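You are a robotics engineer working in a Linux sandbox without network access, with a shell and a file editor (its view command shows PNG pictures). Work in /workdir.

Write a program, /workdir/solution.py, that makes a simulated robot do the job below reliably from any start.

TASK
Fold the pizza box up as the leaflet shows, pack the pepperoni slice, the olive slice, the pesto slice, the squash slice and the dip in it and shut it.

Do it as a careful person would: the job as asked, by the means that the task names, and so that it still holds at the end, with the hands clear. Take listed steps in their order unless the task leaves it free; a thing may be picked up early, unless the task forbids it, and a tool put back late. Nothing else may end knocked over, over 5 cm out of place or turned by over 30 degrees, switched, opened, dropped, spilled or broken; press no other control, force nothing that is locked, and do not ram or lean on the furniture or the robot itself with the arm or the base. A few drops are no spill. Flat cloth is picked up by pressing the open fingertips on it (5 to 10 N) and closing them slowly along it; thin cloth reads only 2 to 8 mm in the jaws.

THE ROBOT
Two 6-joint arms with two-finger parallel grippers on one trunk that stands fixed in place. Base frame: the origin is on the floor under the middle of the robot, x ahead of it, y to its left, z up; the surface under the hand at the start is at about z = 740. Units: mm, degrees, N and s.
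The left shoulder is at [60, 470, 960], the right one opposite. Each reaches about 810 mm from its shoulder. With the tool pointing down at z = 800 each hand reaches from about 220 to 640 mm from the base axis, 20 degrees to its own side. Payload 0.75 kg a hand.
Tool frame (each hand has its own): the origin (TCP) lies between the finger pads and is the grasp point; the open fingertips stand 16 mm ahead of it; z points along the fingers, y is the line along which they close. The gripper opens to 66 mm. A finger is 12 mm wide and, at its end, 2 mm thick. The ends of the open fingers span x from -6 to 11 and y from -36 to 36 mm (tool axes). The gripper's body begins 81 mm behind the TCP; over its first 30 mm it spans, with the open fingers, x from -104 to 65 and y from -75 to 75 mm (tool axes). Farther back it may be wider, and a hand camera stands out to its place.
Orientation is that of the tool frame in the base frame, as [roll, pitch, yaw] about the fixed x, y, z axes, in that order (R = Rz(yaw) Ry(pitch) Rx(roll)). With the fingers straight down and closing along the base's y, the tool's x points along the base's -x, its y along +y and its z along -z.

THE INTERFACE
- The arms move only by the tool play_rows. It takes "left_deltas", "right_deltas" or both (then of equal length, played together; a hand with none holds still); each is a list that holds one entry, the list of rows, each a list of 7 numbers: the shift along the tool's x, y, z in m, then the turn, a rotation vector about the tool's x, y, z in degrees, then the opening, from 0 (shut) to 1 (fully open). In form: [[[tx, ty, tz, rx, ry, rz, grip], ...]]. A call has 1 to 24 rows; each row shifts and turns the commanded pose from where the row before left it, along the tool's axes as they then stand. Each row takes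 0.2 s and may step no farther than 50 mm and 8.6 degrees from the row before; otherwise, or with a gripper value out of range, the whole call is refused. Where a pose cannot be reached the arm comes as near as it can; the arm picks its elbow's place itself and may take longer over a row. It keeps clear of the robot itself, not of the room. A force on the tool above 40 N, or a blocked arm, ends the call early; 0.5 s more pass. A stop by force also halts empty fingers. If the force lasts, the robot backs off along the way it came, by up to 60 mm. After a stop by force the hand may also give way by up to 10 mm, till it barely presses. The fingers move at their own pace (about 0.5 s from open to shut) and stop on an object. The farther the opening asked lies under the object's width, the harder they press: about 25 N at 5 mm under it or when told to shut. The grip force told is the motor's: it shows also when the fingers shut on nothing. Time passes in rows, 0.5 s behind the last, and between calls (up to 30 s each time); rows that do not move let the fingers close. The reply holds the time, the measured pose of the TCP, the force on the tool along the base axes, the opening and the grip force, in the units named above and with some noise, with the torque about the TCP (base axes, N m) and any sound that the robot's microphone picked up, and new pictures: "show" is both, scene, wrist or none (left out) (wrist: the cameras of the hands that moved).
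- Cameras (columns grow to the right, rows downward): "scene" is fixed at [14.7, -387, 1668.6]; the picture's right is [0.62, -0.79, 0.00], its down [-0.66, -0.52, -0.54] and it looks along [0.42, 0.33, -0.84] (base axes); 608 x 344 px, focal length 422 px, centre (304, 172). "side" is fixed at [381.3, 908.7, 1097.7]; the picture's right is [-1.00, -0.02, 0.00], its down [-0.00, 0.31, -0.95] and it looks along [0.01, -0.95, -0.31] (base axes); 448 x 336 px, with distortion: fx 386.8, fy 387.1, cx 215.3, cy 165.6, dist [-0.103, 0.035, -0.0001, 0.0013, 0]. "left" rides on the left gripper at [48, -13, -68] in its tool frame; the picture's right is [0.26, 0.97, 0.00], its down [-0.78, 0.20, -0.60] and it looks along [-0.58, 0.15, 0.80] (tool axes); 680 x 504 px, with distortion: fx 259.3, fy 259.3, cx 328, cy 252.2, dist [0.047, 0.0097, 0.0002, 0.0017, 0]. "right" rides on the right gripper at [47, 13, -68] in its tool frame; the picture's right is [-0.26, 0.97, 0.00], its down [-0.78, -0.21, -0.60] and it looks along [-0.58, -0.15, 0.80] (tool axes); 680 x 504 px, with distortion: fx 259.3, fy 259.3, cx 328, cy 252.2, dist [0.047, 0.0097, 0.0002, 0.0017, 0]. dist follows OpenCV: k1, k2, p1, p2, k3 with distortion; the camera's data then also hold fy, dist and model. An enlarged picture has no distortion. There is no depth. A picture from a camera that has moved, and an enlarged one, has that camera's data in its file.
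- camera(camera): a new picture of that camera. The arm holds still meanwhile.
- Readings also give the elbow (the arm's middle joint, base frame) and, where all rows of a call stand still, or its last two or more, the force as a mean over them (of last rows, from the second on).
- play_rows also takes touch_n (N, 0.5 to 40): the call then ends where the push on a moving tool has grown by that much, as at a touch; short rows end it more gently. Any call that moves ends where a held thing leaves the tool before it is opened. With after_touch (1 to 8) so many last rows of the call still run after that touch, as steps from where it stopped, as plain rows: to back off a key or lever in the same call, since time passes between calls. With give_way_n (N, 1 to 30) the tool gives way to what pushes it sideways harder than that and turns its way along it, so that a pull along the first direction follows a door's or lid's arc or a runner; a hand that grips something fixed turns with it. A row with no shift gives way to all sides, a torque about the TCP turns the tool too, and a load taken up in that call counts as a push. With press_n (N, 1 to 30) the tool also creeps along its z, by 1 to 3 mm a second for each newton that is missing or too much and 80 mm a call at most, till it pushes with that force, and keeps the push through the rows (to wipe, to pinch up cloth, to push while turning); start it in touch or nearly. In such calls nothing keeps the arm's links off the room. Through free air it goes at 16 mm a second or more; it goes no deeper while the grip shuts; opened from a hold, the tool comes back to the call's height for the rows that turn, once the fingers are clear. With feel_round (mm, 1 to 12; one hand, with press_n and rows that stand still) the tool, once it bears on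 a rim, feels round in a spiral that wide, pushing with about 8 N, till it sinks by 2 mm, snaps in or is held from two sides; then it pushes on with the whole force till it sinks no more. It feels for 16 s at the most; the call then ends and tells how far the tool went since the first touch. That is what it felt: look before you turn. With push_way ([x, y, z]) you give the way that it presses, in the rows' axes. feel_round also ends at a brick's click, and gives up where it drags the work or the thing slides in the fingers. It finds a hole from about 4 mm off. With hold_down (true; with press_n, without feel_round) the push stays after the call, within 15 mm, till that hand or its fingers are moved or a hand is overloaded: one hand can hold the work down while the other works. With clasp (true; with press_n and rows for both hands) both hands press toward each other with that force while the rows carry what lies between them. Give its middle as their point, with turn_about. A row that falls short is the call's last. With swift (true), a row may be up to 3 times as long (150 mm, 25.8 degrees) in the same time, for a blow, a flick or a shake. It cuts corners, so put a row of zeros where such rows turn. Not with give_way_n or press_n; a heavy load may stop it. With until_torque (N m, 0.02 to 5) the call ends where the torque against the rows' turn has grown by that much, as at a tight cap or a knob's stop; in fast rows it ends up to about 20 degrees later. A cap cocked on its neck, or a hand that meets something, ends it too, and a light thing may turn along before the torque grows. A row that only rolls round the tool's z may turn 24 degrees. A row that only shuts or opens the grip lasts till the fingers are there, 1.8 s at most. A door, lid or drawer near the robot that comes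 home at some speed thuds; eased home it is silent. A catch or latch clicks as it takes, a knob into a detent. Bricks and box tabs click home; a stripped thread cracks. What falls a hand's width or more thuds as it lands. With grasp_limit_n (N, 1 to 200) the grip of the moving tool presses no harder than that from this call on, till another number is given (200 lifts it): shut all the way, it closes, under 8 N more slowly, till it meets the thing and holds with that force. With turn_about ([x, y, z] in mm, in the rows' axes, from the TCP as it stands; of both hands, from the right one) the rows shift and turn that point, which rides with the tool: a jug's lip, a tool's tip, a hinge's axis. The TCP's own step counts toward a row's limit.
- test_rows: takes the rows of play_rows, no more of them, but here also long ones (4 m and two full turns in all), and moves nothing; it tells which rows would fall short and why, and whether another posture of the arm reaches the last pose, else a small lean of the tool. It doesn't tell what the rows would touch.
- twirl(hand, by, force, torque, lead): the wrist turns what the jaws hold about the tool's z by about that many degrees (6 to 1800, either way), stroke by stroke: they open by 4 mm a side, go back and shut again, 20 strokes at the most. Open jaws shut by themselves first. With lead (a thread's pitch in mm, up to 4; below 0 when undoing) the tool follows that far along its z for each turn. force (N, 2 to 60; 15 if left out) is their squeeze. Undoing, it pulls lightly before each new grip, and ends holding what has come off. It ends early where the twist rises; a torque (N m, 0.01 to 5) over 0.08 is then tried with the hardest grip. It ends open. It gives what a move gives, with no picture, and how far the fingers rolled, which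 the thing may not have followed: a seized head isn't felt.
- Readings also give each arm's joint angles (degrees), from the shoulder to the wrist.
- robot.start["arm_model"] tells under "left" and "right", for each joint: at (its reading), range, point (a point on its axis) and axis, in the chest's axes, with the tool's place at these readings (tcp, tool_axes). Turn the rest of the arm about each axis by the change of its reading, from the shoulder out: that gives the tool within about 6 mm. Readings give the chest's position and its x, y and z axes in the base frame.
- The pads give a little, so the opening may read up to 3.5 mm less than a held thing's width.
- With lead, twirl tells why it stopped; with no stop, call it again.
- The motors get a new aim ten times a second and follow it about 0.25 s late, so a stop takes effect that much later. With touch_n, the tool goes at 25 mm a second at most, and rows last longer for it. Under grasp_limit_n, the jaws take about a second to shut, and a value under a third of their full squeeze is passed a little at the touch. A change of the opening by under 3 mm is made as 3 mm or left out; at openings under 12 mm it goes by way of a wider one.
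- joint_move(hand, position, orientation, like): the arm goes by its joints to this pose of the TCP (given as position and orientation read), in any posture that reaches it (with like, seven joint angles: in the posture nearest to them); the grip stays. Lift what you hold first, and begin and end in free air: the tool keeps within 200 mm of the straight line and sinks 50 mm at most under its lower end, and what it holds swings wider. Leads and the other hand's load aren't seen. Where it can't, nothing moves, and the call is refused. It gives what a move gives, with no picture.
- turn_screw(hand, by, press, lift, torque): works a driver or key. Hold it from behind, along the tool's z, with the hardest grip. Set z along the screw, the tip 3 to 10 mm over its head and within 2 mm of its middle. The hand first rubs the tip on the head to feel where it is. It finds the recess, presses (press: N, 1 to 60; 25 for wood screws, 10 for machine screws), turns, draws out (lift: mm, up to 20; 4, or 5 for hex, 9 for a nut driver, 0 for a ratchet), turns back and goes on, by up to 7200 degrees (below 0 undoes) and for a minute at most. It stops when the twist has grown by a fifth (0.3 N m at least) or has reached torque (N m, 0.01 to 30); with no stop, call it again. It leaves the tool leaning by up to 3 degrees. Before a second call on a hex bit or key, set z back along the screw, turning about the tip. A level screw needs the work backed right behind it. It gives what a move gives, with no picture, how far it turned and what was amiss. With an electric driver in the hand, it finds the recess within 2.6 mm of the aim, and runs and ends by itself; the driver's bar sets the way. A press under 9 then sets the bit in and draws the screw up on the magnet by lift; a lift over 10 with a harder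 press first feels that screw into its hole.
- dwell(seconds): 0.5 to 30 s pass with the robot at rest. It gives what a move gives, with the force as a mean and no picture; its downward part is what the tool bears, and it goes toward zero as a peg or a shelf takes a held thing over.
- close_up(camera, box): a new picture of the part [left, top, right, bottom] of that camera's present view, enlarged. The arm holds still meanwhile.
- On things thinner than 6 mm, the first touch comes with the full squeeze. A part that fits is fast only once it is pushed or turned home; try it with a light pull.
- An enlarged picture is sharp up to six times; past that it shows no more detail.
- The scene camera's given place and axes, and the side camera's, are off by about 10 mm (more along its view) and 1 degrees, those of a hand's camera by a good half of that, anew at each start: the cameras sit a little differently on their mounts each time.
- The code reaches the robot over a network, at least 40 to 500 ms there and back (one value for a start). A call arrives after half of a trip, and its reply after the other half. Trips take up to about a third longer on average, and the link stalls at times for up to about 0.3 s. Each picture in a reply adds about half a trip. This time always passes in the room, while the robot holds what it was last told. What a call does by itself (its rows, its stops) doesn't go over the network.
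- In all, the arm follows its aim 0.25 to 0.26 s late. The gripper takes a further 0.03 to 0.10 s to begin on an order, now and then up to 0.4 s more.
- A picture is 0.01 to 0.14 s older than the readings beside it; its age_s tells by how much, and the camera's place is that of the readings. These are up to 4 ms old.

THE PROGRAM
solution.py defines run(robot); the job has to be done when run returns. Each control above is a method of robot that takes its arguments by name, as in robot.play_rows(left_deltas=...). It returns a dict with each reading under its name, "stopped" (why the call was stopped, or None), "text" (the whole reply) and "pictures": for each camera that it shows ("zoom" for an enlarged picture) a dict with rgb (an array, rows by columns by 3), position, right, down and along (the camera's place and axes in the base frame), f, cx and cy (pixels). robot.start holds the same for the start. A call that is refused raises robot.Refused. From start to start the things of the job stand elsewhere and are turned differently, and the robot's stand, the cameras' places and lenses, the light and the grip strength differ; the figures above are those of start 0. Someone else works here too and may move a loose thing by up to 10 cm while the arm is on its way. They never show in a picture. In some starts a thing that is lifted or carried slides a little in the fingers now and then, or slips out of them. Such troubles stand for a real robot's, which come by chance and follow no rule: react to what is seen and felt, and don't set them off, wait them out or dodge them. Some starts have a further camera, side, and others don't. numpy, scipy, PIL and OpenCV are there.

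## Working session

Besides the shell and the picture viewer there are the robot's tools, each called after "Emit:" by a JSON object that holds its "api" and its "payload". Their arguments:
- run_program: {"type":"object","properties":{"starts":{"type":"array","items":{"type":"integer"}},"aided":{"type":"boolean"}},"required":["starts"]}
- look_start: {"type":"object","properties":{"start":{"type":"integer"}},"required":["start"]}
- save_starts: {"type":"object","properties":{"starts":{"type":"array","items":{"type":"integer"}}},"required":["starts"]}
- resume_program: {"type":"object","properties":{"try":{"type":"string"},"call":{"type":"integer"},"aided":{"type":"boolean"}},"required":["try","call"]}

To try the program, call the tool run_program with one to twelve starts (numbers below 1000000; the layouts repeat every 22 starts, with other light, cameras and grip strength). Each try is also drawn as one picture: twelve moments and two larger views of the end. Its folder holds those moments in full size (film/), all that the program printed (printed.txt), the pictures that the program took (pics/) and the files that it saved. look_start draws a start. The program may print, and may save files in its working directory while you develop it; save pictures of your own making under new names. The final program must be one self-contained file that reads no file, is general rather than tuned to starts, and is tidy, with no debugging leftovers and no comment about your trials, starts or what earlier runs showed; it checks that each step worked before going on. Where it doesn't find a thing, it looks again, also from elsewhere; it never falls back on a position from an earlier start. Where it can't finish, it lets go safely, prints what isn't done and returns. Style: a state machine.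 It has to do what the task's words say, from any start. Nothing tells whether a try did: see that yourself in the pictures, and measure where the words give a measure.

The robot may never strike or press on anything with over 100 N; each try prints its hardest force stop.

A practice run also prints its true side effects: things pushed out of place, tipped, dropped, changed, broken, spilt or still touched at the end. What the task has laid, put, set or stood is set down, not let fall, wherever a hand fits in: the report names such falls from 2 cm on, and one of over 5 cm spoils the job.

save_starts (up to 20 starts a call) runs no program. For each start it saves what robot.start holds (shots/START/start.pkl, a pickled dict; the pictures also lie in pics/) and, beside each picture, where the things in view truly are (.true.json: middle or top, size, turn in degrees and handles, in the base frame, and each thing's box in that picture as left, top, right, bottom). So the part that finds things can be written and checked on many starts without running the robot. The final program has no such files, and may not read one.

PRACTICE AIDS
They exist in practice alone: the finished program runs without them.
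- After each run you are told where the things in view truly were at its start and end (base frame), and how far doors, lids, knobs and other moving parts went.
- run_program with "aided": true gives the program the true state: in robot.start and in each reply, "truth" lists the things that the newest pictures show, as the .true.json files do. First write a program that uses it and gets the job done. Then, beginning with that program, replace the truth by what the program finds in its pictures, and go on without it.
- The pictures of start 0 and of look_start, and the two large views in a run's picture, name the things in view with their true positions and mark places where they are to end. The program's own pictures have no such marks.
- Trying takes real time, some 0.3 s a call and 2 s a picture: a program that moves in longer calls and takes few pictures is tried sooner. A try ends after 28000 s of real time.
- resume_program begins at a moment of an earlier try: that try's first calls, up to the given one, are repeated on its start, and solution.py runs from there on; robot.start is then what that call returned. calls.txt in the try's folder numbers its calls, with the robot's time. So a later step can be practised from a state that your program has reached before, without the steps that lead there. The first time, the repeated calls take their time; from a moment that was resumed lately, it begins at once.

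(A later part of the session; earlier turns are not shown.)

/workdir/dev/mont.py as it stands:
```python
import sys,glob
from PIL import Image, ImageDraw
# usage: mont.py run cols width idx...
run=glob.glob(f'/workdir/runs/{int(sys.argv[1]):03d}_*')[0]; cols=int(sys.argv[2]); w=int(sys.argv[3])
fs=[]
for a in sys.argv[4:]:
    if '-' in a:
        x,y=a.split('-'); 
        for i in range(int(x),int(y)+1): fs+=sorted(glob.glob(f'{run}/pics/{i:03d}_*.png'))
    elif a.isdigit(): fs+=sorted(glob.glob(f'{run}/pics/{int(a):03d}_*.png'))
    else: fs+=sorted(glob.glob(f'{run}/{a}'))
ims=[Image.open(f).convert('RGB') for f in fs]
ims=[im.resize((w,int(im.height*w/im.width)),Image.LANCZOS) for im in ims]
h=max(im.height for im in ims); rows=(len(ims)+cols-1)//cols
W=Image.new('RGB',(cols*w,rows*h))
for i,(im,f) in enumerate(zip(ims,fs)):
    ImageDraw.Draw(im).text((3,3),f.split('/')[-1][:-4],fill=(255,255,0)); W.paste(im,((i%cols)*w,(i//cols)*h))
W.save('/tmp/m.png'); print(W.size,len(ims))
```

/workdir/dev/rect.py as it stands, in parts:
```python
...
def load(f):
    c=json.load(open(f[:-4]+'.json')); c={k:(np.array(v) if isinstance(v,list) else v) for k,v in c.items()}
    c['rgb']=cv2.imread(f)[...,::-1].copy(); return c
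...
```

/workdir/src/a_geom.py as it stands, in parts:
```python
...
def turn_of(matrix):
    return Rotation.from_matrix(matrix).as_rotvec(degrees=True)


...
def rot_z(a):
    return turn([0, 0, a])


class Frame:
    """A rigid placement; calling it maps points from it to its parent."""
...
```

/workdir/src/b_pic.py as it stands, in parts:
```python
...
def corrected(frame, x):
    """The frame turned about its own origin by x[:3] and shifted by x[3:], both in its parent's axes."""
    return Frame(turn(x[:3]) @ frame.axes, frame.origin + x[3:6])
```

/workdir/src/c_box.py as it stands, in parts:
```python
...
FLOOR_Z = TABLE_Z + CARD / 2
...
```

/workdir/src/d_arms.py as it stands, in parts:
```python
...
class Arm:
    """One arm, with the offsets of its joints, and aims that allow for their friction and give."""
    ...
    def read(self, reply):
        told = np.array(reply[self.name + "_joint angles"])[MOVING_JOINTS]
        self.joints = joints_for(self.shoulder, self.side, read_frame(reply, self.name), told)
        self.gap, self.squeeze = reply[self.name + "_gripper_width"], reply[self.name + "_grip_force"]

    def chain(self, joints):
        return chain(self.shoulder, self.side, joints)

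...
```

```bash
cd /workdir/dev; cat > t_cal.py <<'EOF'
import pickle,sys,glob
exec(''.join(open(f'../src/{n}.py').read() for n in('a_geom','b_pic','c_box','d_arms','e_cal')))
np.set_printoptions(precision=2,suppress=True,linewidth=200)
d=glob.glob(f'../runs/{int(sys.argv[1]):03d}_*')[0]
LOG,V,M=pickle.load(open(d+'/LOG.pkl','rb'))
for h,w,s,q,se in LOG: print(h[0],'want',w.round(0),'err',q-w,'sense',se.round(0))
s=pickle.load(open(f'../shots/{d.split("start")[1]}/start.pkl','rb'))
A={h:Arm(h,s) for h in('left','right')}
Z={'left':[1.5,.9,-1,-4.8,1,-1.3],'right':[-.5,.2,0,.6,.6,1.7]}
box=Frame(rot_z(2.5),[355.4,48.7,FLOOR_Z])
for h,q,ax,o,I in V:
    c=A[h].chain(q+Z[h])[0]@corrected(Frame(M[h][0],M[h][1]),M[h][2][0]); m=box@Frame(ax,o)
    print(h,turn_of(c.axes@m.axes.T),c.origin-m.origin,np.sqrt(np.diag(np.linalg.inv(I)))[:6])
EOF
python3 t_cal.py 18; cd ..; python3 dev/mont.py 18 4 480 1-60
```

```text
l want [62. 28. 53.  0. 99. 62.] err [-0.11  2.04 -0.09  0.12 -0.06 -0.01] sense [0. 0. 0. 0. 0. 0.]
l want [ 35.  13. 110.  -2.  43. -64.] err [-0.14  0.87  0.63 -0.35 -0.43 -0.39] sense [-1. -1.  1. -1. -1. -1.]
l want [49. 33. 81.  5. 81.  3.] err [0.12 0.99 0.38 0.08 0.04 0.18] sense [ 1.  1. -1.  1.  1.  1.]
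l want [47. 31. 85. 19. 44. 96.] err [ 0.06  1.19  0.88  0.4  -0.48  0.17] sense [-1. -1.  1.  1. -1.  1.]
l want [ 54.  12. 112. -24.  69.  -4.] err [ 0.03  0.53  0.71 -0.02  0.04  0.05] sense [ 1. -1.  1. -1.  1. -1.]
l want [ 38.  31.  88.   6.  42. -91.] err [ 0.06  0.84  0.77  0.27 -0.47  0.15] sense [-1.  1. -1.  1. -1. -1.]
l want [ 27.  -6. 118.  -0.  69.   7.] err [ 0.29  0.54  0.52 -0.16  0.07  0.55] sense [-1. -1.  1. -1.  1.  1.]
r want [62. 28. 53.  0. 99. 62.] err [ 0.53  1.11  0.73  0.06 -0.23  0.73] sense [ 1.  1. -1.  0.  1.  1.]
r want [ 35.  13. 110.  -2.  43. -64.] err [-0.07  0.8   0.37 -0.3  -0.01 -0.36] sense [-1. -1.  1. -1. -1. -1.]
r want [49. 33. 81.  5. 80.  3.] err [0.18 1.16 0.08 0.18 0.37 0.15] sense [ 1.  1. -1.  1.  1.  1.]
r want [47. 31. 85. 19. 44. 95.] err [-0.    1.22  0.77  0.66 -0.47 -0.4 ] sense [-1. -1.  1.  1. -1.  1.]
r want [ 54.  12. 112. -24.  69.  -4.] err [ 0.02  0.81  0.48 -0.05  0.28 -0.03] sense [ 1. -1.  1. -1.  1. -1.]
r want [ 38.  31.  88.   6.  42. -91.] err [-0.11  1.1   0.56  0.26 -0.4  -0.14] sense [-1.  1. -1.  1. -1. -1.]
r want [ 27.  -6. 118.  -0.  69.   7.] err [-0.06  0.36  0.66 -0.17  0.11 -0.1 ] sense [-1. -1.  1. -1.  1.  1.]
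left [-0.14  0.01  0.2 ] [-0.25  1.14  0.3 ] [0.06 0.09 0.03 0.58 0.54 0.27]
left [ 0.09 -0.01  0.32] [-0.21 -1.01  1.21] [0.07 0.11 0.04 0.6  0.24 0.6 ]
left [-1.62 -5.75 -1.89] [-37.29  -2.17   5.35] [0.8  0.96 0.58 3.83 5.62 2.89]
left [-0.39  0.25  0.13] [ 0.68  2.4  -0.35] [0.4  0.54 0.21 1.85 2.45 1.37]
left [ 0.05 -0.27  0.41] [-0.81 -2.69  0.22] [0.08 0.27 0.05 1.3  0.49 0.65]
left [-0.32 -0.07  0.27] [-1.02  1.37 -1.38] [0.13 0.08 0.04 0.27 0.46 0.69]
right [-0.93 -3.09  0.93] [-19.68   4.75 -10.94] [0.3  0.5  0.14 3.5  2.35 1.47]
right [-3.88 10.33 -1.56] [  6.71 -21.61  60.44] [0.12 0.16 0.09 1.1  0.6  1.11]
right [-0.11 -0.31  0.25] [-0.97  1.47 -1.14] [0.05 0.1  0.03 0.47 0.2  0.2 ]
right [-3.49  1.48 -1.86] [ 8.11 14.59 -2.27] [0.34 0.34 0.23 1.73 1.52 0.3 ]
right [-0.2  -0.29  0.31] [-1.54  2.84 -0.88] [0.21 0.22 0.15 1.4  0.99 0.59]
right [-1.86  0.45 -0.03] [-3.21 -1.91 16.58] [0.14 0.14 0.06 0.5  0.39 1.49]
(1920, 1065) 12
```

View /tmp/m.png

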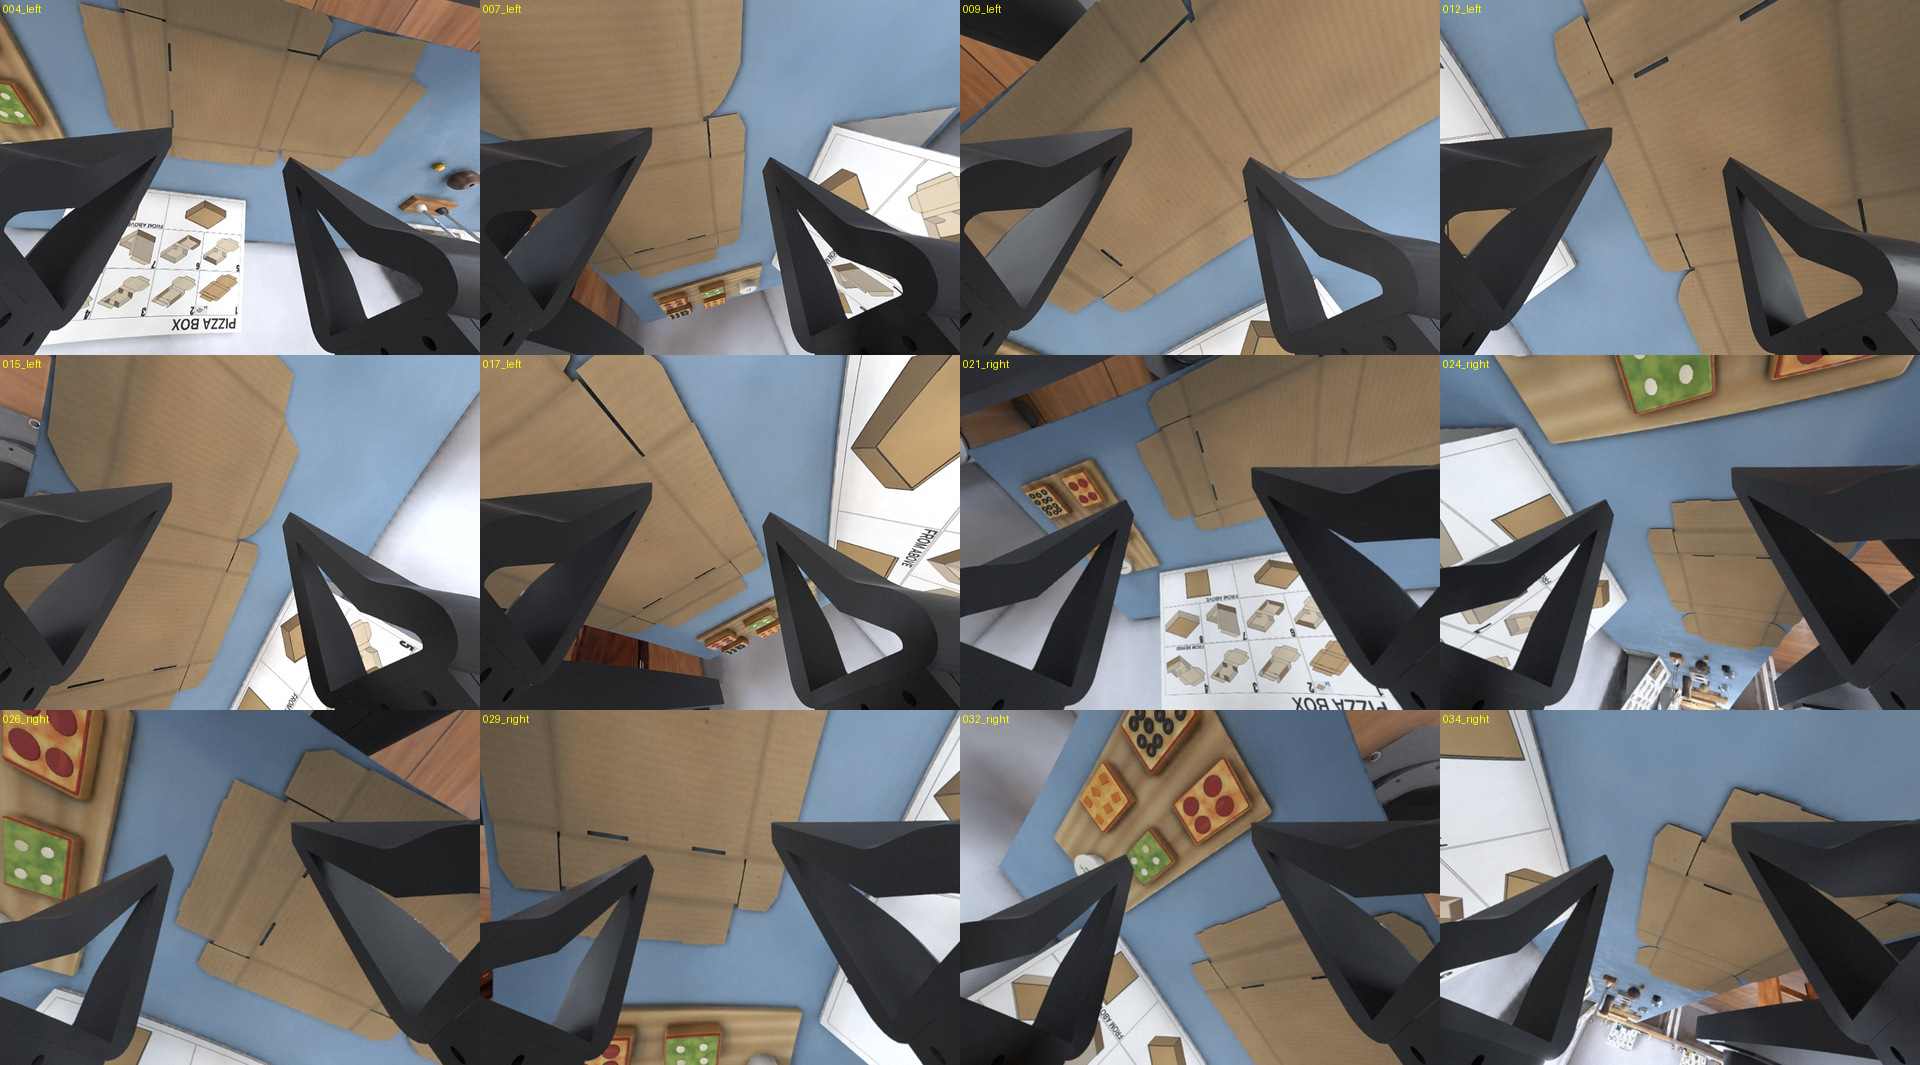

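```bash
cd /workdir; ls; ls src dev
```

```text
dev
pics
runs
shots
solution.py
src
start0
summ.py
dev:
an2.py
an3.py
an4.py
an5.py
an6.py
e1.py
e2.py
e3.py
e4.py
e5.py
e6.py
e7.py
fing.py
kin.py
lib0.py
mont.py
mot.py
rect.py
t_cal.py
t_search.py
top.py
vis0.py
x_cal.py

src:
a_geom.py
b_pic.py
c_box.py
d_arms.py
e_cal.py
```

```bash
cd /workdir/src; cat a_geom.py b_pic.py
```

```text
"""Fold a pizza box from its flat blank, pack four slices and a dip, and shut it.

Lengths are in mm, angles in degrees, forces in N.  The box frame has its origin
in the middle of the box's floor, u across the box, v toward the lid and z up.
"""
from collections import namedtuple

import cv2
import numpy as np
from scipy.optimize import least_squares
from scipy.spatial.transform import Rotation

TABLE_Z = 740.0
UP = np.array([0.0, 0.0, 1.0])


class Trouble(Exception):
    """A step cannot be completed."""


# ---------------------------------------------------------------- geometry

def sin(a):
    return np.sin(np.radians(a))


def cos(a):
    return np.cos(np.radians(a))


def norm(v):
    return float(np.linalg.norm(v))


def wrap(a, period=360.0):
    return (a + period / 2) % period - period / 2


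def turn(vector):
    return cv2.Rodrigues(np.radians(np.asarray(vector, float)))[0]


def turn_of(matrix):
    return Rotation.from_matrix(matrix).as_rotvec(degrees=True)


def rot_x(a):
    return turn([a, 0, 0])


def rot_y(a):
    return turn([0, a, 0])


def rot_z(a):
    return turn([0, 0, a])


class Frame:
    """A rigid placement; calling it maps points from it to its parent."""

    def __init__(self, axes=np.eye(3), origin=(0, 0, 0)):
        self.axes, self.origin = np.array(axes, float), np.array(origin, float)

    def __call__(self, points):
        return np.asarray(points, float) @ self.axes.T + self.origin

    def __matmul__(self, other):
        return Frame(self.axes @ other.axes, self(other.origin))

    @property
    def inverse(self):
        return Frame(self.axes.T, -self.axes.T @ self.origin)

    @property
    def yaw(self):
        return np.degrees(np.arctan2(self.axes[1, 0], self.axes[0, 0]))


# -------------------------------------------------------------- kinematics

UPPER_ARM = np.array([60.0, 0.0, 300.0])
FOREARM = 300.0
WRIST_TO_TCP = 199.7
TCP_TO_TIP = np.array([2.4, 0.0, 16.0])
OPEN = 66.0
FLANGE_TO_TOOL = rot_y(90)


def chain(shoulder, side, q):
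    """The TCP frame, and a point and the direction of each joint's axis."""
    waist = rot_z(side * q[0])
    elbow = shoulder + waist @ rot_y(q[1]) @ UPPER_ARM
    forearm = waist @ rot_y(q[1] + q[2] - 90)
    wrist = elbow + forearm[:, 0] * FOREARM
    rolled = forearm @ rot_x(side * q[3])
    axes = rolled @ rot_y(q[4]) @ rot_x(side * q[5]) @ FLANGE_TO_TOOL
    points = np.array([shoulder, shoulder, elbow, wrist, wrist, wrist])
    ways = np.array([side * UP, waist[:, 1], waist[:, 1], side * forearm[:, 0], rolled[:, 1], side * axes[:, 2]])
    return Frame(axes, wrist + axes[:, 2] * WRIST_TO_TCP), points, ways


def joints_for(shoulder, side, tcp, like):
    """The joint angles nearest to `like` that give this TCP frame."""
    wrist = tcp([0, 0, -WRIST_TO_TCP]) - shoulder
    upper, kink = norm(UPPER_ARM), np.degrees(np.arctan2(UPPER_ARM[0], UPPER_ARM[2]))
    waist = np.degrees(np.arctan2(wrist[1], wrist[0]))
    bend = np.degrees(np.arccos(np.clip((wrist @ wrist - upper**2 - FOREARM**2) / (2 * upper * FOREARM), -1, 1)))
    lean = np.degrees(np.arctan2(norm(wrist[:2]), wrist[2])
                      - np.arctan2(FOREARM * sin(bend), upper + FOREARM * cos(bend)))
    m = (rot_z(waist) @ rot_y(lean + bend - 90)).T @ tcp.axes @ FLANGE_TO_TOOL.T
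    roll, pitch, spin = np.degrees([np.arctan2(m[1, 0], -m[2, 0]), np.arccos(np.clip(m[0, 0], -1, 1)),
                                    np.arctan2(m[0, 1], m[0, 2])])
    arm = [side * waist, lean - kink, bend + kink]
    options = (np.array(arm + [side * roll, pitch, side * spin]),
               np.array(arm + [wrap(side * roll + 180), -pitch, wrap(side * spin + 180)]))
    return min(options, key=lambda q: np.abs(q - like)[3:5].sum())


def hand_axes(facing, toward=0.0, tilt=0.0):
    """Fingers down and the camera looking to azimuth `facing`, then tilted to point to azimuth `toward`."""
    return turn(np.array([sin(toward), -cos(toward), 0]) * tilt) @ rot_z(facing) @ np.diag([-1.0, 1.0, -1.0])


# ---------------------------------------------------------------- pictures

class Picture:
    """A camera's picture; `frame` places the camera (x right, y down, z ahead)."""

    def __init__(self, data, frame=None):
        self.rgb = cv2.GaussianBlur(np.asarray(data["rgb"], np.float32), (0, 0), 0.7)
        self.size = np.array(self.rgb.shape[1::-1])
        self.focal = np.array([data["f"], data.get("fy") or data["f"]])
        self.centre = np.array([data["cx"], data["cy"]]) - 0.5
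        self.dist = np.zeros(5) if data.get("dist") is None else np.array(data["dist"], float)
        u, _, v = np.linalg.svd(np.array([data["right"], data["down"], data["along"]], float).T)
        self.frame = frame or Frame(u @ v, data["position"])

    def project(self, points):
        """Pixels of points given in the camera's frame."""
        k1, k2, p1, p2, k3 = self.dist
        depth = np.maximum(points[..., 2], 1.0)
        x, y = np.clip(points[..., 0] / depth, -9, 9), np.clip(points[..., 1] / depth, -9, 9)
        r2 = np.minimum(x * x + y * y, 4.0)
        gain = 1 + r2 * (k1 + r2 * (k2 + r2 * k3))
        bent = [x * gain + 2 * p1 * x * y + p2 * (r2 + 2 * x * x), y * gain + p1 * (r2 + 2 * y * y) + 2 * p2 * x * y]
        return np.stack(bent, -1) * self.focal + self.centre

    def pixels(self, points):
        return self.project(self.frame.inverse(points))

    def shows(self, pixels, margin=4):
        return np.all((pixels > margin) & (pixels < self.size - 1 - margin), -1)

    def colours(self, pixels):
        return sample(self.rgb, pixels)


def sample(image, pixels):
    pixels = pixels.astype(np.float32)
    return cv2.remap(image, pixels[..., 0], pixels[..., 1], cv2.INTER_LINEAR, borderMode=cv2.BORDER_CONSTANT)


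def strongest(score, offsets, spread):
    """Per row: the sub-pixel offset of the best score, favouring small offsets, and that score."""
    k = np.clip(np.argmax(score * np.exp(-0.5 * (offsets / spread)**2), 1), 1, len(offsets) - 2)
    a, b, c = (score[np.arange(len(k)), k + i] for i in (-1, 0, 1))
    return offsets[k] + (offsets[1] - offsets[0]) * np.clip(0.5 * (a - c) / (a - 2 * b + c - 1e-6), -1, 1), b


def robust_step(residual, x, spread, noise):
    """One Gauss-Newton step with a zero-mean prior; returns the new x and its information matrix."""
    r = residual(x)
    jacobian = np.stack([(residual(x + 0.01 * e) - r) / 0.01 for e in np.eye(len(x))], 1)
    weight = 1 / (1 + (r / (2 * noise))**2) / (3 * noise**2)
    prior = np.diag(1 / np.asarray(spread, float)**2)
    information = jacobian.T @ (jacobian * weight[:, None]) + prior
    return x - np.linalg.solve(information, jacobian.T @ (weight * r) + prior @ x), information


def fingertip_edges():
    """Points on the open fingertips' outline, and its direction there, in the TCP frame."""
    back = np.arange(2.0, 27.0, 2.0)[:, None]
    edges = (([7.37, 35.0, 16.0], [0.21, 0.41, -1.0], back, 1), ([-2.5, 33.0, 16.0], [1.0, 0.0, 0.0], back[:8] / 2, 1),
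             ([-2.5, 33.0, 16.0], [-0.34, 0.09, -1.0], back, -1))
    points, ways = [], []
    for finger in (-1, 1):
        for start, way, lengths, sense in edges:
            points.append((start + lengths * way) * [1, finger, 1])
            ways.append(np.ones_like(lengths) * way * [1, finger, 1] * sense * finger)
    return np.vstack(points), np.vstack(ways)


def fit_mount(pictures, mount):
    """Correct a hand camera's mount by its own open fingertips; returns the correction and its information."""
    points, ways = fingertip_edges()
    picture = pictures[0]
    not_finger = np.mean([np.abs(p.rgb[..., 0] - p.rgb[..., 2]) + p.rgb.mean(-1) / 2 for p in pictures], 0)

    def outline(x, where=points):
        return picture.project(corrected(mount, x).inverse(where))

    def refine(x):
        for reach in (12, 8, 5, 3, 2):
            along = outline(x, points + 0.1 * ways) - outline(x)
            normal = along[:, ::-1] * [1, -1] / np.linalg.norm(along, axis=1)[:, None]
            offsets = np.arange(-reach - 2, reach + 2.1, 0.5)
            profile = sample(not_finger, outline(x)[:, None] + offsets[:, None] * normal[:, None])
            offset, strength = strongest(profile[:, 4:] - profile[:, :-4], offsets[2:-2], reach)
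            edge = outline(x) + offset[:, None] * normal
            for _ in range(3):
                x, information = robust_step(lambda y: ((outline(y) - edge) * normal).sum(1)[strength > 4],
                                             x, [0.5] * 3 + [5] * 3, max(0.3, reach / 6))
        return strength[np.abs(offset) < 0.7].sum(), x, information

    starts = [np.array([0, 0, 0, dx, dy, 0.0]) for dx in (-8, 0, 8) for dy in (-7, 0, 7)]
    return max(map(refine, starts), key=lambda fit: fit[0])[1:]


def corrected(frame, x):
    """The frame turned about its own origin by x[:3] and shifted by x[3:], both in its parent's axes."""
    return Frame(turn(x[:3]) @ frame.axes, frame.origin + x[3:6])
```

```bash
cd /workdir/src; cat c_box.py d_arms.py e_cal.py ../dev/x_cal.py
```

```text
# ----------------------------------------------------------------- the box

CARD = 1.7
FLOOR_Z = TABLE_Z + CARD / 2
Panel = namedtuple("Panel", "parent pivot axis outline")


def both_halves(half):
    return half + other_half(half)


def other_half(outline):
    return [(-u, v) for u, v in reversed(outline)]


SIDE = [(91.3, -93.3), (141.6, -93.3), (141.6, 93.3), (91.3, 93.3)]
FRONT_EAR = [(93.8, -152.7), (130, -152.7), (140.3, -132), (140.3, -92.8), (93.8, -92.8)]
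BACK_EAR = [(93.8, 92.8), (140.3, 92.8), (140.3, 130.5), (130.3, 150), (93.8, 150)]
WING = [(86.2, 152.3), (93, 153.5), (101, 158.5), (109, 166), (117, 176.5), (124, 188), (130.3, 200),
        (130.3, 307), (87.5, 323), (86.2, 323)]
INNER = [(33, -201), (35, -203.3), (66, -203.3), (68, -201), (85.5, -201), (88.7, -152)]
PANELS = {
    "floor": Panel(None, None, None, both_halves([(91.3, -95.7), (91.3, 95.7)])),
    "far side": Panel("floor", (91.3, 0), (0, -1), SIDE),
    "near side": Panel("floor", (-91.3, 0), (0, 1), other_half(SIDE)),
    "far front ear": Panel("far side", (117, -92.8), (-1, 0), FRONT_EAR),
    "near front ear": Panel("near side", (-117, -92.8), (-1, 0), other_half(FRONT_EAR)),
    "far back ear": Panel("far side", (117, 92.8), (1, 0), BACK_EAR),
    "near back ear": Panel("near side", (-117, 92.8), (1, 0), other_half(BACK_EAR)),
    "front wall": Panel("floor", (0, -95.7), (-1, 0), both_halves([(92.3, -146.2), (92.3, -95.7)])),
    "wall top": Panel("front wall", (0, -146.2), (-1, 0), both_halves([(89, -152), (89, -146.2)])),
    "inner wall": Panel("wall top", (0, -152), (-1, 0), both_halves(INNER)),
    "back wall": Panel("floor", (0, 95.7), (1, 0), both_halves([(91.7, 95.7), (91.7, 146.5)])),
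    "lid": Panel("back wall", (0, 146.5), (1, 0), both_halves([(87.5, 146.5), (87.5, 329.5)])),
    "far wing": Panel("lid", (86.2, 238), (0, -1), WING),
    "near wing": Panel("lid", (-86.2, 238), (0, 1), other_half(WING)),
    "lid flap": Panel("lid", (0, 329.5), (1, 0), both_halves([(82.3, 329.5), (71.3, 372.5)])),
}


def rim(outline, spacing=5.0):
    """Points round an outline, and the unit direction of the outline at each."""
    corners = np.array([(u, v, 0.0) for u, v in outline])
    points, ways = [], []
    for a, b in zip(corners, np.roll(corners, -1, 0)):
        count = max(1, int(norm(b - a) / spacing))
        points.append(a + (b - a) * (np.arange(count)[:, None] + 0.5) / count)
        ways.append(np.tile((b - a) / norm(b - a), (count, 1)))
    return np.vstack(points), np.vstack(ways)


RIMS = {name: rim(panel.outline) for name, panel in PANELS.items()}
RIM_PANEL = np.concatenate([[name] * len(points) for name, (points, _) in RIMS.items()])


def panel_frames(angles):
    frames = {"floor": Frame()}
    for name, panel in PANELS.items():
        if panel.parent:
            axes, pivot = turn(np.array([*panel.axis, 0.0]) * angles.get(name, 0.0)), np.array([*panel.pivot, 0.0])
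            frames[name] = frames[panel.parent] @ Frame(axes, pivot - axes @ pivot)
    return frames


def rim_points(angles, face=0.0, along=0.0):
    """All rim points in the box frame, moved toward the inner face and along the rim by these lengths."""
    frames = panel_frames(angles)
    face = np.broadcast_to(face, len(RIM_PANEL))
    return np.vstack([frames[name](points + along * ways + face[RIM_PANEL == name, None] * UP)
                      for name, (points, ways) in RIMS.items()])


def warmth(colours):
    """Positive on card, negative on the table, near zero on the robot."""
    return (colours[..., 0] - colours[..., 2]) / (colours.sum(-1) + 30)


def card_mask(picture, view, angles):
    """Where the box covers the picture; `view` maps the box frame to the camera's."""
    mask = np.zeros(picture.size[::-1], np.uint8)
    for face in (-CARD / 2, CARD / 2):
        points = view(rim_points(angles, face))
        pixels = np.round(picture.project(points) * 8).astype(np.int32)
        for name in PANELS:
            chosen = (RIM_PANEL == name) & (points[:, 2] > 15)
            if chosen.sum() > 2:
                cv2.fillPoly(mask, [pixels[chosen]], 1, shift=3)
    return mask


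def silhouette(picture, view, angles):
    """The rim points that lie on the box's outline in this view, their face and their outward normal."""
    middle = view(rim_points(angles))
    pixels = picture.project(middle)
    along = picture.project(view(rim_points(angles, along=0.5))) - pixels
    normal = along[:, ::-1] * [1, -1] / (np.linalg.norm(along, axis=1)[:, None] + 1e-9)
    thick = picture.project(view(rim_points(angles, CARD / 2))) - pixels
    half = np.abs((thick * normal).sum(1))[:, None]
    mask = card_mask(picture, view, angles).astype(np.float32)
    covered = [sum(sample(mask, (pixels + sense * (half + d) * normal)[None])[0] for d in (2.5, 5)) > 0.3
               for sense in (1, -1)]
    normal *= np.where(covered[0], -1, 1)[:, None]
    chosen = (covered[0] != covered[1]) & picture.shows(pixels) & (middle[:, 2] > 30)
    return chosen, np.sign((thick * normal).sum(1)) * CARD / 2, normal


def card_edges(picture, pixels, normal, reach):
    """Search along each normal for card giving way to the table; returns offsets and where one was found."""
    offsets = np.arange(-reach - 4, reach + 4.1, 0.5)
    colours = picture.colours(pixels[:, None] + offsets[:, None] * normal[:, None])
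    warm, red = warmth(colours), colours[..., 0] - colours[..., 2]
    plausible = (warm[:, :-16] > 0.06) & (warm[:, 16:] < -0.015) & (colours[:, 16:, 2] > 40)
    offset, strength = strongest((red[:, 6:-10] - red[:, 10:-6]) * plausible, offsets[8:-8], reach)
    return offset, strength > 6


Sighting = namedtuple("Sighting", "place seen angles information agree expected")


def fit_box(picture, place, angles, slack, drift=(0.01, 0.01), hinges=(), reaches=(14, 8, 4, 3, 3)):
    """Fit the box's outline to a picture.

    `slack` and `drift` give the doubt (degrees, mm) in the camera's pose and in the box's place on the
    table; `hinges` maps the creases to be measured to the doubt in their angles.  `seen` in the result is
    the box's frame as this camera's hand must take it, with the hand's own small error folded in.
    """
    hinges = dict(hinges)
    spread = [slack[0]] * 3 + [slack[1]] * 3 + [drift[0], drift[1], drift[1]] + list(hinges.values())

    def state(x):
        moved = corrected(place, [0, 0, x[6], x[7], x[8], 0])
        folded = {**angles, **{name: angles.get(name, 0.0) + d for name, d in zip(hinges, x[9:])}}
        return moved, corrected(picture.frame, x).inverse @ moved, folded

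    x = np.zeros(len(spread))
    for reach in reaches:
        _, view, folded = state(x)
        chosen, face, normal = silhouette(picture, view, folded)
        if chosen.sum() < 8:
            return None
        fixed = rim_points(angles, face)

        def outline(y):
            _, view, folded = state(y)
            return picture.project(view(rim_points(folded, face) if hinges else fixed))[chosen]

        normal = normal[chosen]
        offset, found = card_edges(picture, outline(x), normal, reach)
        edge = outline(x) + offset[:, None] * normal
        for _ in range(3):
            x, information = robust_step(lambda y: ((outline(y) - edge) * normal).sum(1)[found],
                                         x, spread, max(0.4, reach / 8))
    moved, view, folded = state(x)
    good = found & (np.abs(((outline(x) - edge) * normal).sum(1)) < 1.2)
    return Sighting(moved, picture.frame @ view, folded, information, RIM_PANEL[chosen][good], RIM_PANEL[chosen])


def search_blank(picture):
    """The place on the table at which the flat blank best matches this picture."""
    cell, half = 5.0, 80
    xs, ys = np.arange(-150, 950, cell), np.arange(-560, 660, cell)
    ground = picture.frame.inverse(np.stack(np.broadcast_arrays(xs[None], ys[:, None], TABLE_Z), -1))
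    pixels = picture.project(ground)
    warm = warmth(picture.colours(pixels)) * (picture.shows(pixels) & (ground[..., 2] > 50))
    evidence = (warm > 0.07) * 1.0 - (warm < -0.03) * 1.5
    best = (-np.inf, None)
    for yaw in range(-60, 61, 4):
        shape = np.zeros((2 * half + 1,) * 2, np.uint8)
        for panel in PANELS.values():
            corners = np.array(panel.outline) @ rot_z(yaw)[:2, :2].T / cell + half
            cv2.fillPoly(shape, [np.round(corners).astype(np.int32)], 1)
        ring = cv2.dilate(shape, np.ones((13, 13), np.uint8)) - shape
        score = cv2.filter2D(evidence, -1, shape - 1.5 * ring, borderType=cv2.BORDER_CONSTANT)
        score[:, (xs < 230) | (xs > 620)] = score[np.abs(ys) > 220] = -np.inf
        row, column = np.unravel_index(np.argmax(score), score.shape)
        if score[row, column] > best[0]:
            best = score[row, column], Frame(rot_z(yaw), [xs[column], ys[row], FLOOR_Z])
    return best[1]


# ---------------------------------------------------------------- the arms

STIFFNESS = np.radians([43.0, 265.0, 227.0, 78.0, 37.0, 10.4])  # N m per degree
FRICTION = np.array([0.12, 0.75, 0.5, 0.4, 0.4, 0.4])  # degrees by which a moving joint trails
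MOVING_JOINTS = [0, 1, 3, 4, 5, 6]
Way = namedtuple("Way", "tip axes jaw load contact")


def way(point, axes, gap=OPEN, finger=0, load=(0, 0, 0), jaw=None):
    """A waypoint: one fingertip (+1, -1; 0 is their middle) is at `point` and pushes with `load`."""
    point = np.array(point, float)
    return Way(point - finger * gap / 2 * axes[:, 1], axes, gap if jaw is None else jaw, np.array(load, float), point)


def between(a, b, share):
    mixed = [x + (y - x) * share for x, y in zip(a, b)]
    mixed[1] = a.axes @ turn(turn_of(a.axes.T @ b.axes) * share)
    return Way(*mixed)


def read_frame(reply, hand):
    axes = Rotation.from_euler("xyz", reply[hand + "_orientation"], degrees=True).as_matrix()
    return Frame(axes, reply[hand + "_position"])


class Arm:
    """One arm, with the offsets of its joints, and aims that allow for their friction and give."""

    def __init__(self, name, start):
        self.name, self.side = name, -1.0 if name == "left" else 1.0
        model = start["arm_model"][name]
        self.shoulder = np.array(start["chest position"]) + model["point"][1]
        self.limits = np.array(model["range"])[MOVING_JOINTS].T + [[1], [-1]]
        self.offsets, self.trim, self.sense = np.zeros(6), np.zeros(6), np.zeros(6)
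        self.mount = read_frame(start, name).inverse @ Picture(start["pictures"][name]).frame
        self.read(start)
        self.command = read_frame(start, name)
        self.wanted = self.joints
        self.goal = way(self.tip(), self.tcp.axes, self.gap)

    def read(self, reply):
        told = np.array(reply[self.name + "_joint angles"])[MOVING_JOINTS]
        self.joints = joints_for(self.shoulder, self.side, read_frame(reply, self.name), told)
        self.gap, self.squeeze = reply[self.name + "_gripper_width"], reply[self.name + "_grip_force"]

    def chain(self, joints):
        return chain(self.shoulder, self.side, joints)

    @property
    def tcp(self):
        return self.chain(self.joints + self.offsets)[0]

    def tip(self, finger=0):
        return self.tcp(TCP_TO_TIP + [0, finger * self.gap / 2, 0])

    def solve(self, target):
        tcp = Frame(target.axes, target.tip - target.axes @ TCP_TO_TIP)
        return np.clip(joints_for(self.shoulder, self.side, tcp, self.wanted + self.offsets) - self.offsets, *self.limits)

    def way_at(self, joints, jaw):
        tcp = self.chain(joints + self.offsets)[0]
        return way(tcp(TCP_TO_TIP), tcp.axes, jaw)

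    def aim(self, target):
        """The pose to command so that the hand gets to this waypoint."""
        joints = self.solve(target)
        self.sense = np.clip(self.sense + (joints - self.wanted) / 0.25, -1, 1)
        self.wanted, self.goal = joints, target
        _, points, ways = self.chain(joints + self.offsets)
        torque = (np.cross(target.contact - points, target.load) * ways).sum(1) / 1000
        self.sent = np.clip(joints + FRICTION * self.sense + self.trim + torque / STIFFNESS, *self.limits)
        return self.chain(self.sent)[0]

    def row(self, pose, jaw):
        step = self.command.inverse @ pose
        self.command = pose
        return [float(x) for x in (*step.origin / 1000, *turn_of(step.axes), np.clip(jaw / OPEN, 0, 1))]


class Rig:
    """Both arms and the cameras."""

    def __init__(self, robot):
        self.robot = robot
        self.left, self.right = Arm("left", robot.start), Arm("right", robot.start)
        self.arms = {"left": self.left, "right": self.right}

    def take(self, reply):
        for arm in self.arms.values():
            arm.read(reply)
        return reply

    def move(self, paths, step=25.0, swing=6.0, rest=0, by_joints=False, **options):
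        """Move arms through lists of waypoints (`paths` maps arm to list), the lists in step with each other."""
        poses = {arm: [(arm.command, arm.goal.jaw)] for arm in paths}
        for k in range(max(map(len, paths.values()))):
            legs = {arm: (arm.goal, path[min(k, len(path) - 1)], arm.wanted) for arm, path in paths.items()}
            count = max(max(norm(b.tip - a.tip) / step, norm(turn_of(a.axes.T @ b.axes)) / swing, norm(b.load - a.load) / 5,
                            np.abs(arm.solve(b) - joints).max() / 8 * by_joints, 1) for arm, (a, b, joints) in legs.items())
            count = int(np.ceil(count - 1e-6))
            for arm, (a, b, joints) in legs.items():
                end = arm.solve(b)
                for share in np.arange(1, count + 1) / count:
                    target = between(a, b, share)
                    if by_joints and share < 1:
                        target = arm.way_at(joints + (end - joints) * share, target.jaw)
                    poses[arm].append((arm.aim(target), target.jaw))
        return self.play(poses, rest, options)

    def play(self, poses, rest, options):
        rows = {arm: [] for arm in poses}
        for k in range(1, len(next(iter(poses.values())))):
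            steps = {arm: path[k - 1][0].inverse @ path[k][0] for arm, path in poses.items()}
            count = int(max(max(norm(s.origin) / 48, norm(turn_of(s.axes)) / 8.4) for s in steps.values())) + 1
            for arm, s in steps.items():
                for share in np.arange(1, count + 1) / count:
                    pose = poses[arm][k - 1][0] @ Frame(turn(turn_of(s.axes) * share), s.origin * share)
                    rows[arm].append(arm.row(pose, poses[arm][k][1]))
        for path in rows.values():
            path += [[0.0] * 6 + path[-1][6:]] * rest
        for k in range(0, len(next(iter(rows.values()))), 24):
            deltas = {arm.name + "_deltas": [path[k:k + 24]] for arm, path in rows.items()}
            reply = self.take(self.robot.play_rows(**deltas, **options))
            if reply["stopped"]:
                raise Trouble(f"a move was stopped: {reply['stopped']}")
        return reply

    def look(self, arm):
        reply = self.robot.camera(camera=arm.name)
        return Picture(reply["pictures"][arm.name], arm.tcp @ arm.mount)


# ------------------------------------------------------------- calibration

# Left-hand views of the blank: x, y, height, facing, tilted toward, tilt.  The right hand's are mirrored.
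SURVEY = ((290, 40, 290, 0, 0, 0), (420, 230, 130, -100, -30, 15), (330, 130, 110, -45, 150, 15),
          (400, 30, 120, 60, -80, 25), (320, 250, 140, -70, 60, 25), (480, 130, 100, -125, -50, 20))
PARKED = (330, 330, 200, -20, 0, 0)


def station(arm, x, y, height, facing, toward, tilt):
    mirror = -arm.side
    return way([x, mirror * y, TABLE_Z + height], hand_axes(mirror * facing, mirror * toward, tilt))


def calibrate(arms, views, mounts, place):
    """Find the joints' offsets, the cameras' mounts and the blank's place from views of the blank."""
    def root(information):
        return np.linalg.cholesky(information).T

    floor = np.diag(np.square([0.12] * 3 + [0.6] * 3))
    weights = [root(np.linalg.inv(np.linalg.inv(s.information)[:6, :6] + floor)) for _, _, _, s in views]

    def unpack(x):
        return {arm: x[3 + 12 * k:15 + 12 * k] for k, arm in enumerate(arms)}, corrected(place, [0, 0, *x[:3], 0])

    def residual(x):
        own, box = unpack(x)
        terms = [x[:3] / [10, 50, 50]]
        for arm, y in own.items():
            terms += [y[:6] / 3, root(mounts[arm][1]) @ (y[6:] - mounts[arm][0])]
        for (arm, joints, picture, sighting), weight in zip(views, weights):
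            camera = arm.chain(joints + own[arm][:6])[0] @ corrected(arm.mount, own[arm][6:])
            measured = box @ sighting.seen.inverse @ picture.frame
            terms.append(weight @ np.concatenate([turn_of(camera.axes @ measured.axes.T), camera.origin - measured.origin]))
        return np.concatenate(terms)

    fit = least_squares(residual, np.zeros(3 + 12 * len(arms)), loss="soft_l1", f_scale=2.0)
    own, box = unpack(fit.x)
    for arm, y in own.items():
        arm.offsets, arm.mount = y[:6], corrected(arm.mount, y[6:])
        arm.goal = arm.way_at(arm.wanted, arm.goal.jaw)
    return box, np.sqrt(np.mean(fit.fun**2))


import pickle
np.set_printoptions(precision=1,suppress=True,linewidth=200)
def run(robot):
    g=Rig(robot); views=[]; mounts={}; LOG=[]
    T={t['name']:t for t in robot.start.get('truth',[])}
    for arm in(g.left,g.right):
        w=station(arm,*(SURVEY[0] if arm is g.left else PARKED)); f=Frame(w.axes,w.tip-w.axes@TCP_TO_TIP)
        r=g.take(robot.joint_move(hand=arm.name,position=f.origin.tolist(),orientation=Rotation.from_matrix(f.axes).as_euler('xyz',degrees=True).tolist()))
        arm.command=f; arm.goal=w; arm.wanted=arm.solve(w); print(r['time_s'],arm.joints-arm.wanted)
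    place=None
    for arm in(g.left,g.right):
        pics=[]
        for s in SURVEY:
            g.move({arm:[station(arm,*s)]},step=40,swing=8,rest=2,by_joints=True); p=g.look(arm); pics.append(p)
            LOG.append((arm.name,arm.wanted,arm.sent,arm.joints,arm.sense))
            if place is None: place=search_blank(p)
            F=fit_box(p,place,{},(4,20),reaches=(45,30,20,12,8,4,3,3))
            print(len(F.agree),len(F.expected),end='; ')
            if len(F.agree)>40: views.append((arm,arm.joints,p,F))
        mounts[arm]=fit_mount(pics,arm.mount)
        g.move({arm:[station(arm,*PARKED)]},step=40,swing=8,by_joints=True,rest=2); LOG.append((arm.name,arm.wanted,arm.sent,arm.joints,arm.sense))
    m0={a:a.mount for a in mounts}
    box,rms=calibrate([g.left,g.right],views,mounts,place)
    print('\nbox',box.origin,'%.1f'%box.yaw,'rms %.2f'%rms)
    for a in mounts: print(a.offsets,mounts[a][0],turn_of(a.mount.axes@m0[a].axes.T),a.mount.origin-m0[a].origin)
    E=[]
    for arm,q,p,F in views:
        c=arm.chain(q+arm.offsets)[0]@arm.mount; m=box@F.seen.inverse@p.frame; E.append([*turn_of(c.axes@m.axes.T),*(c.origin-m.origin)])
    print(np.sqrt(np.mean(np.square(E),0)).round(2).tolist())
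    pickle.dump((LOG,[(a.name,q,F.seen.inverse@p.frame,F.information) and (a.name,q,(F.seen.inverse@p.frame).axes,(F.seen.inverse@p.frame).origin,F.information) for a,q,p,F in views],{a.name:(m0[a].axes,m0[a].origin,mounts[a]) for a in mounts}),open('LOG.pkl','wb'))
```

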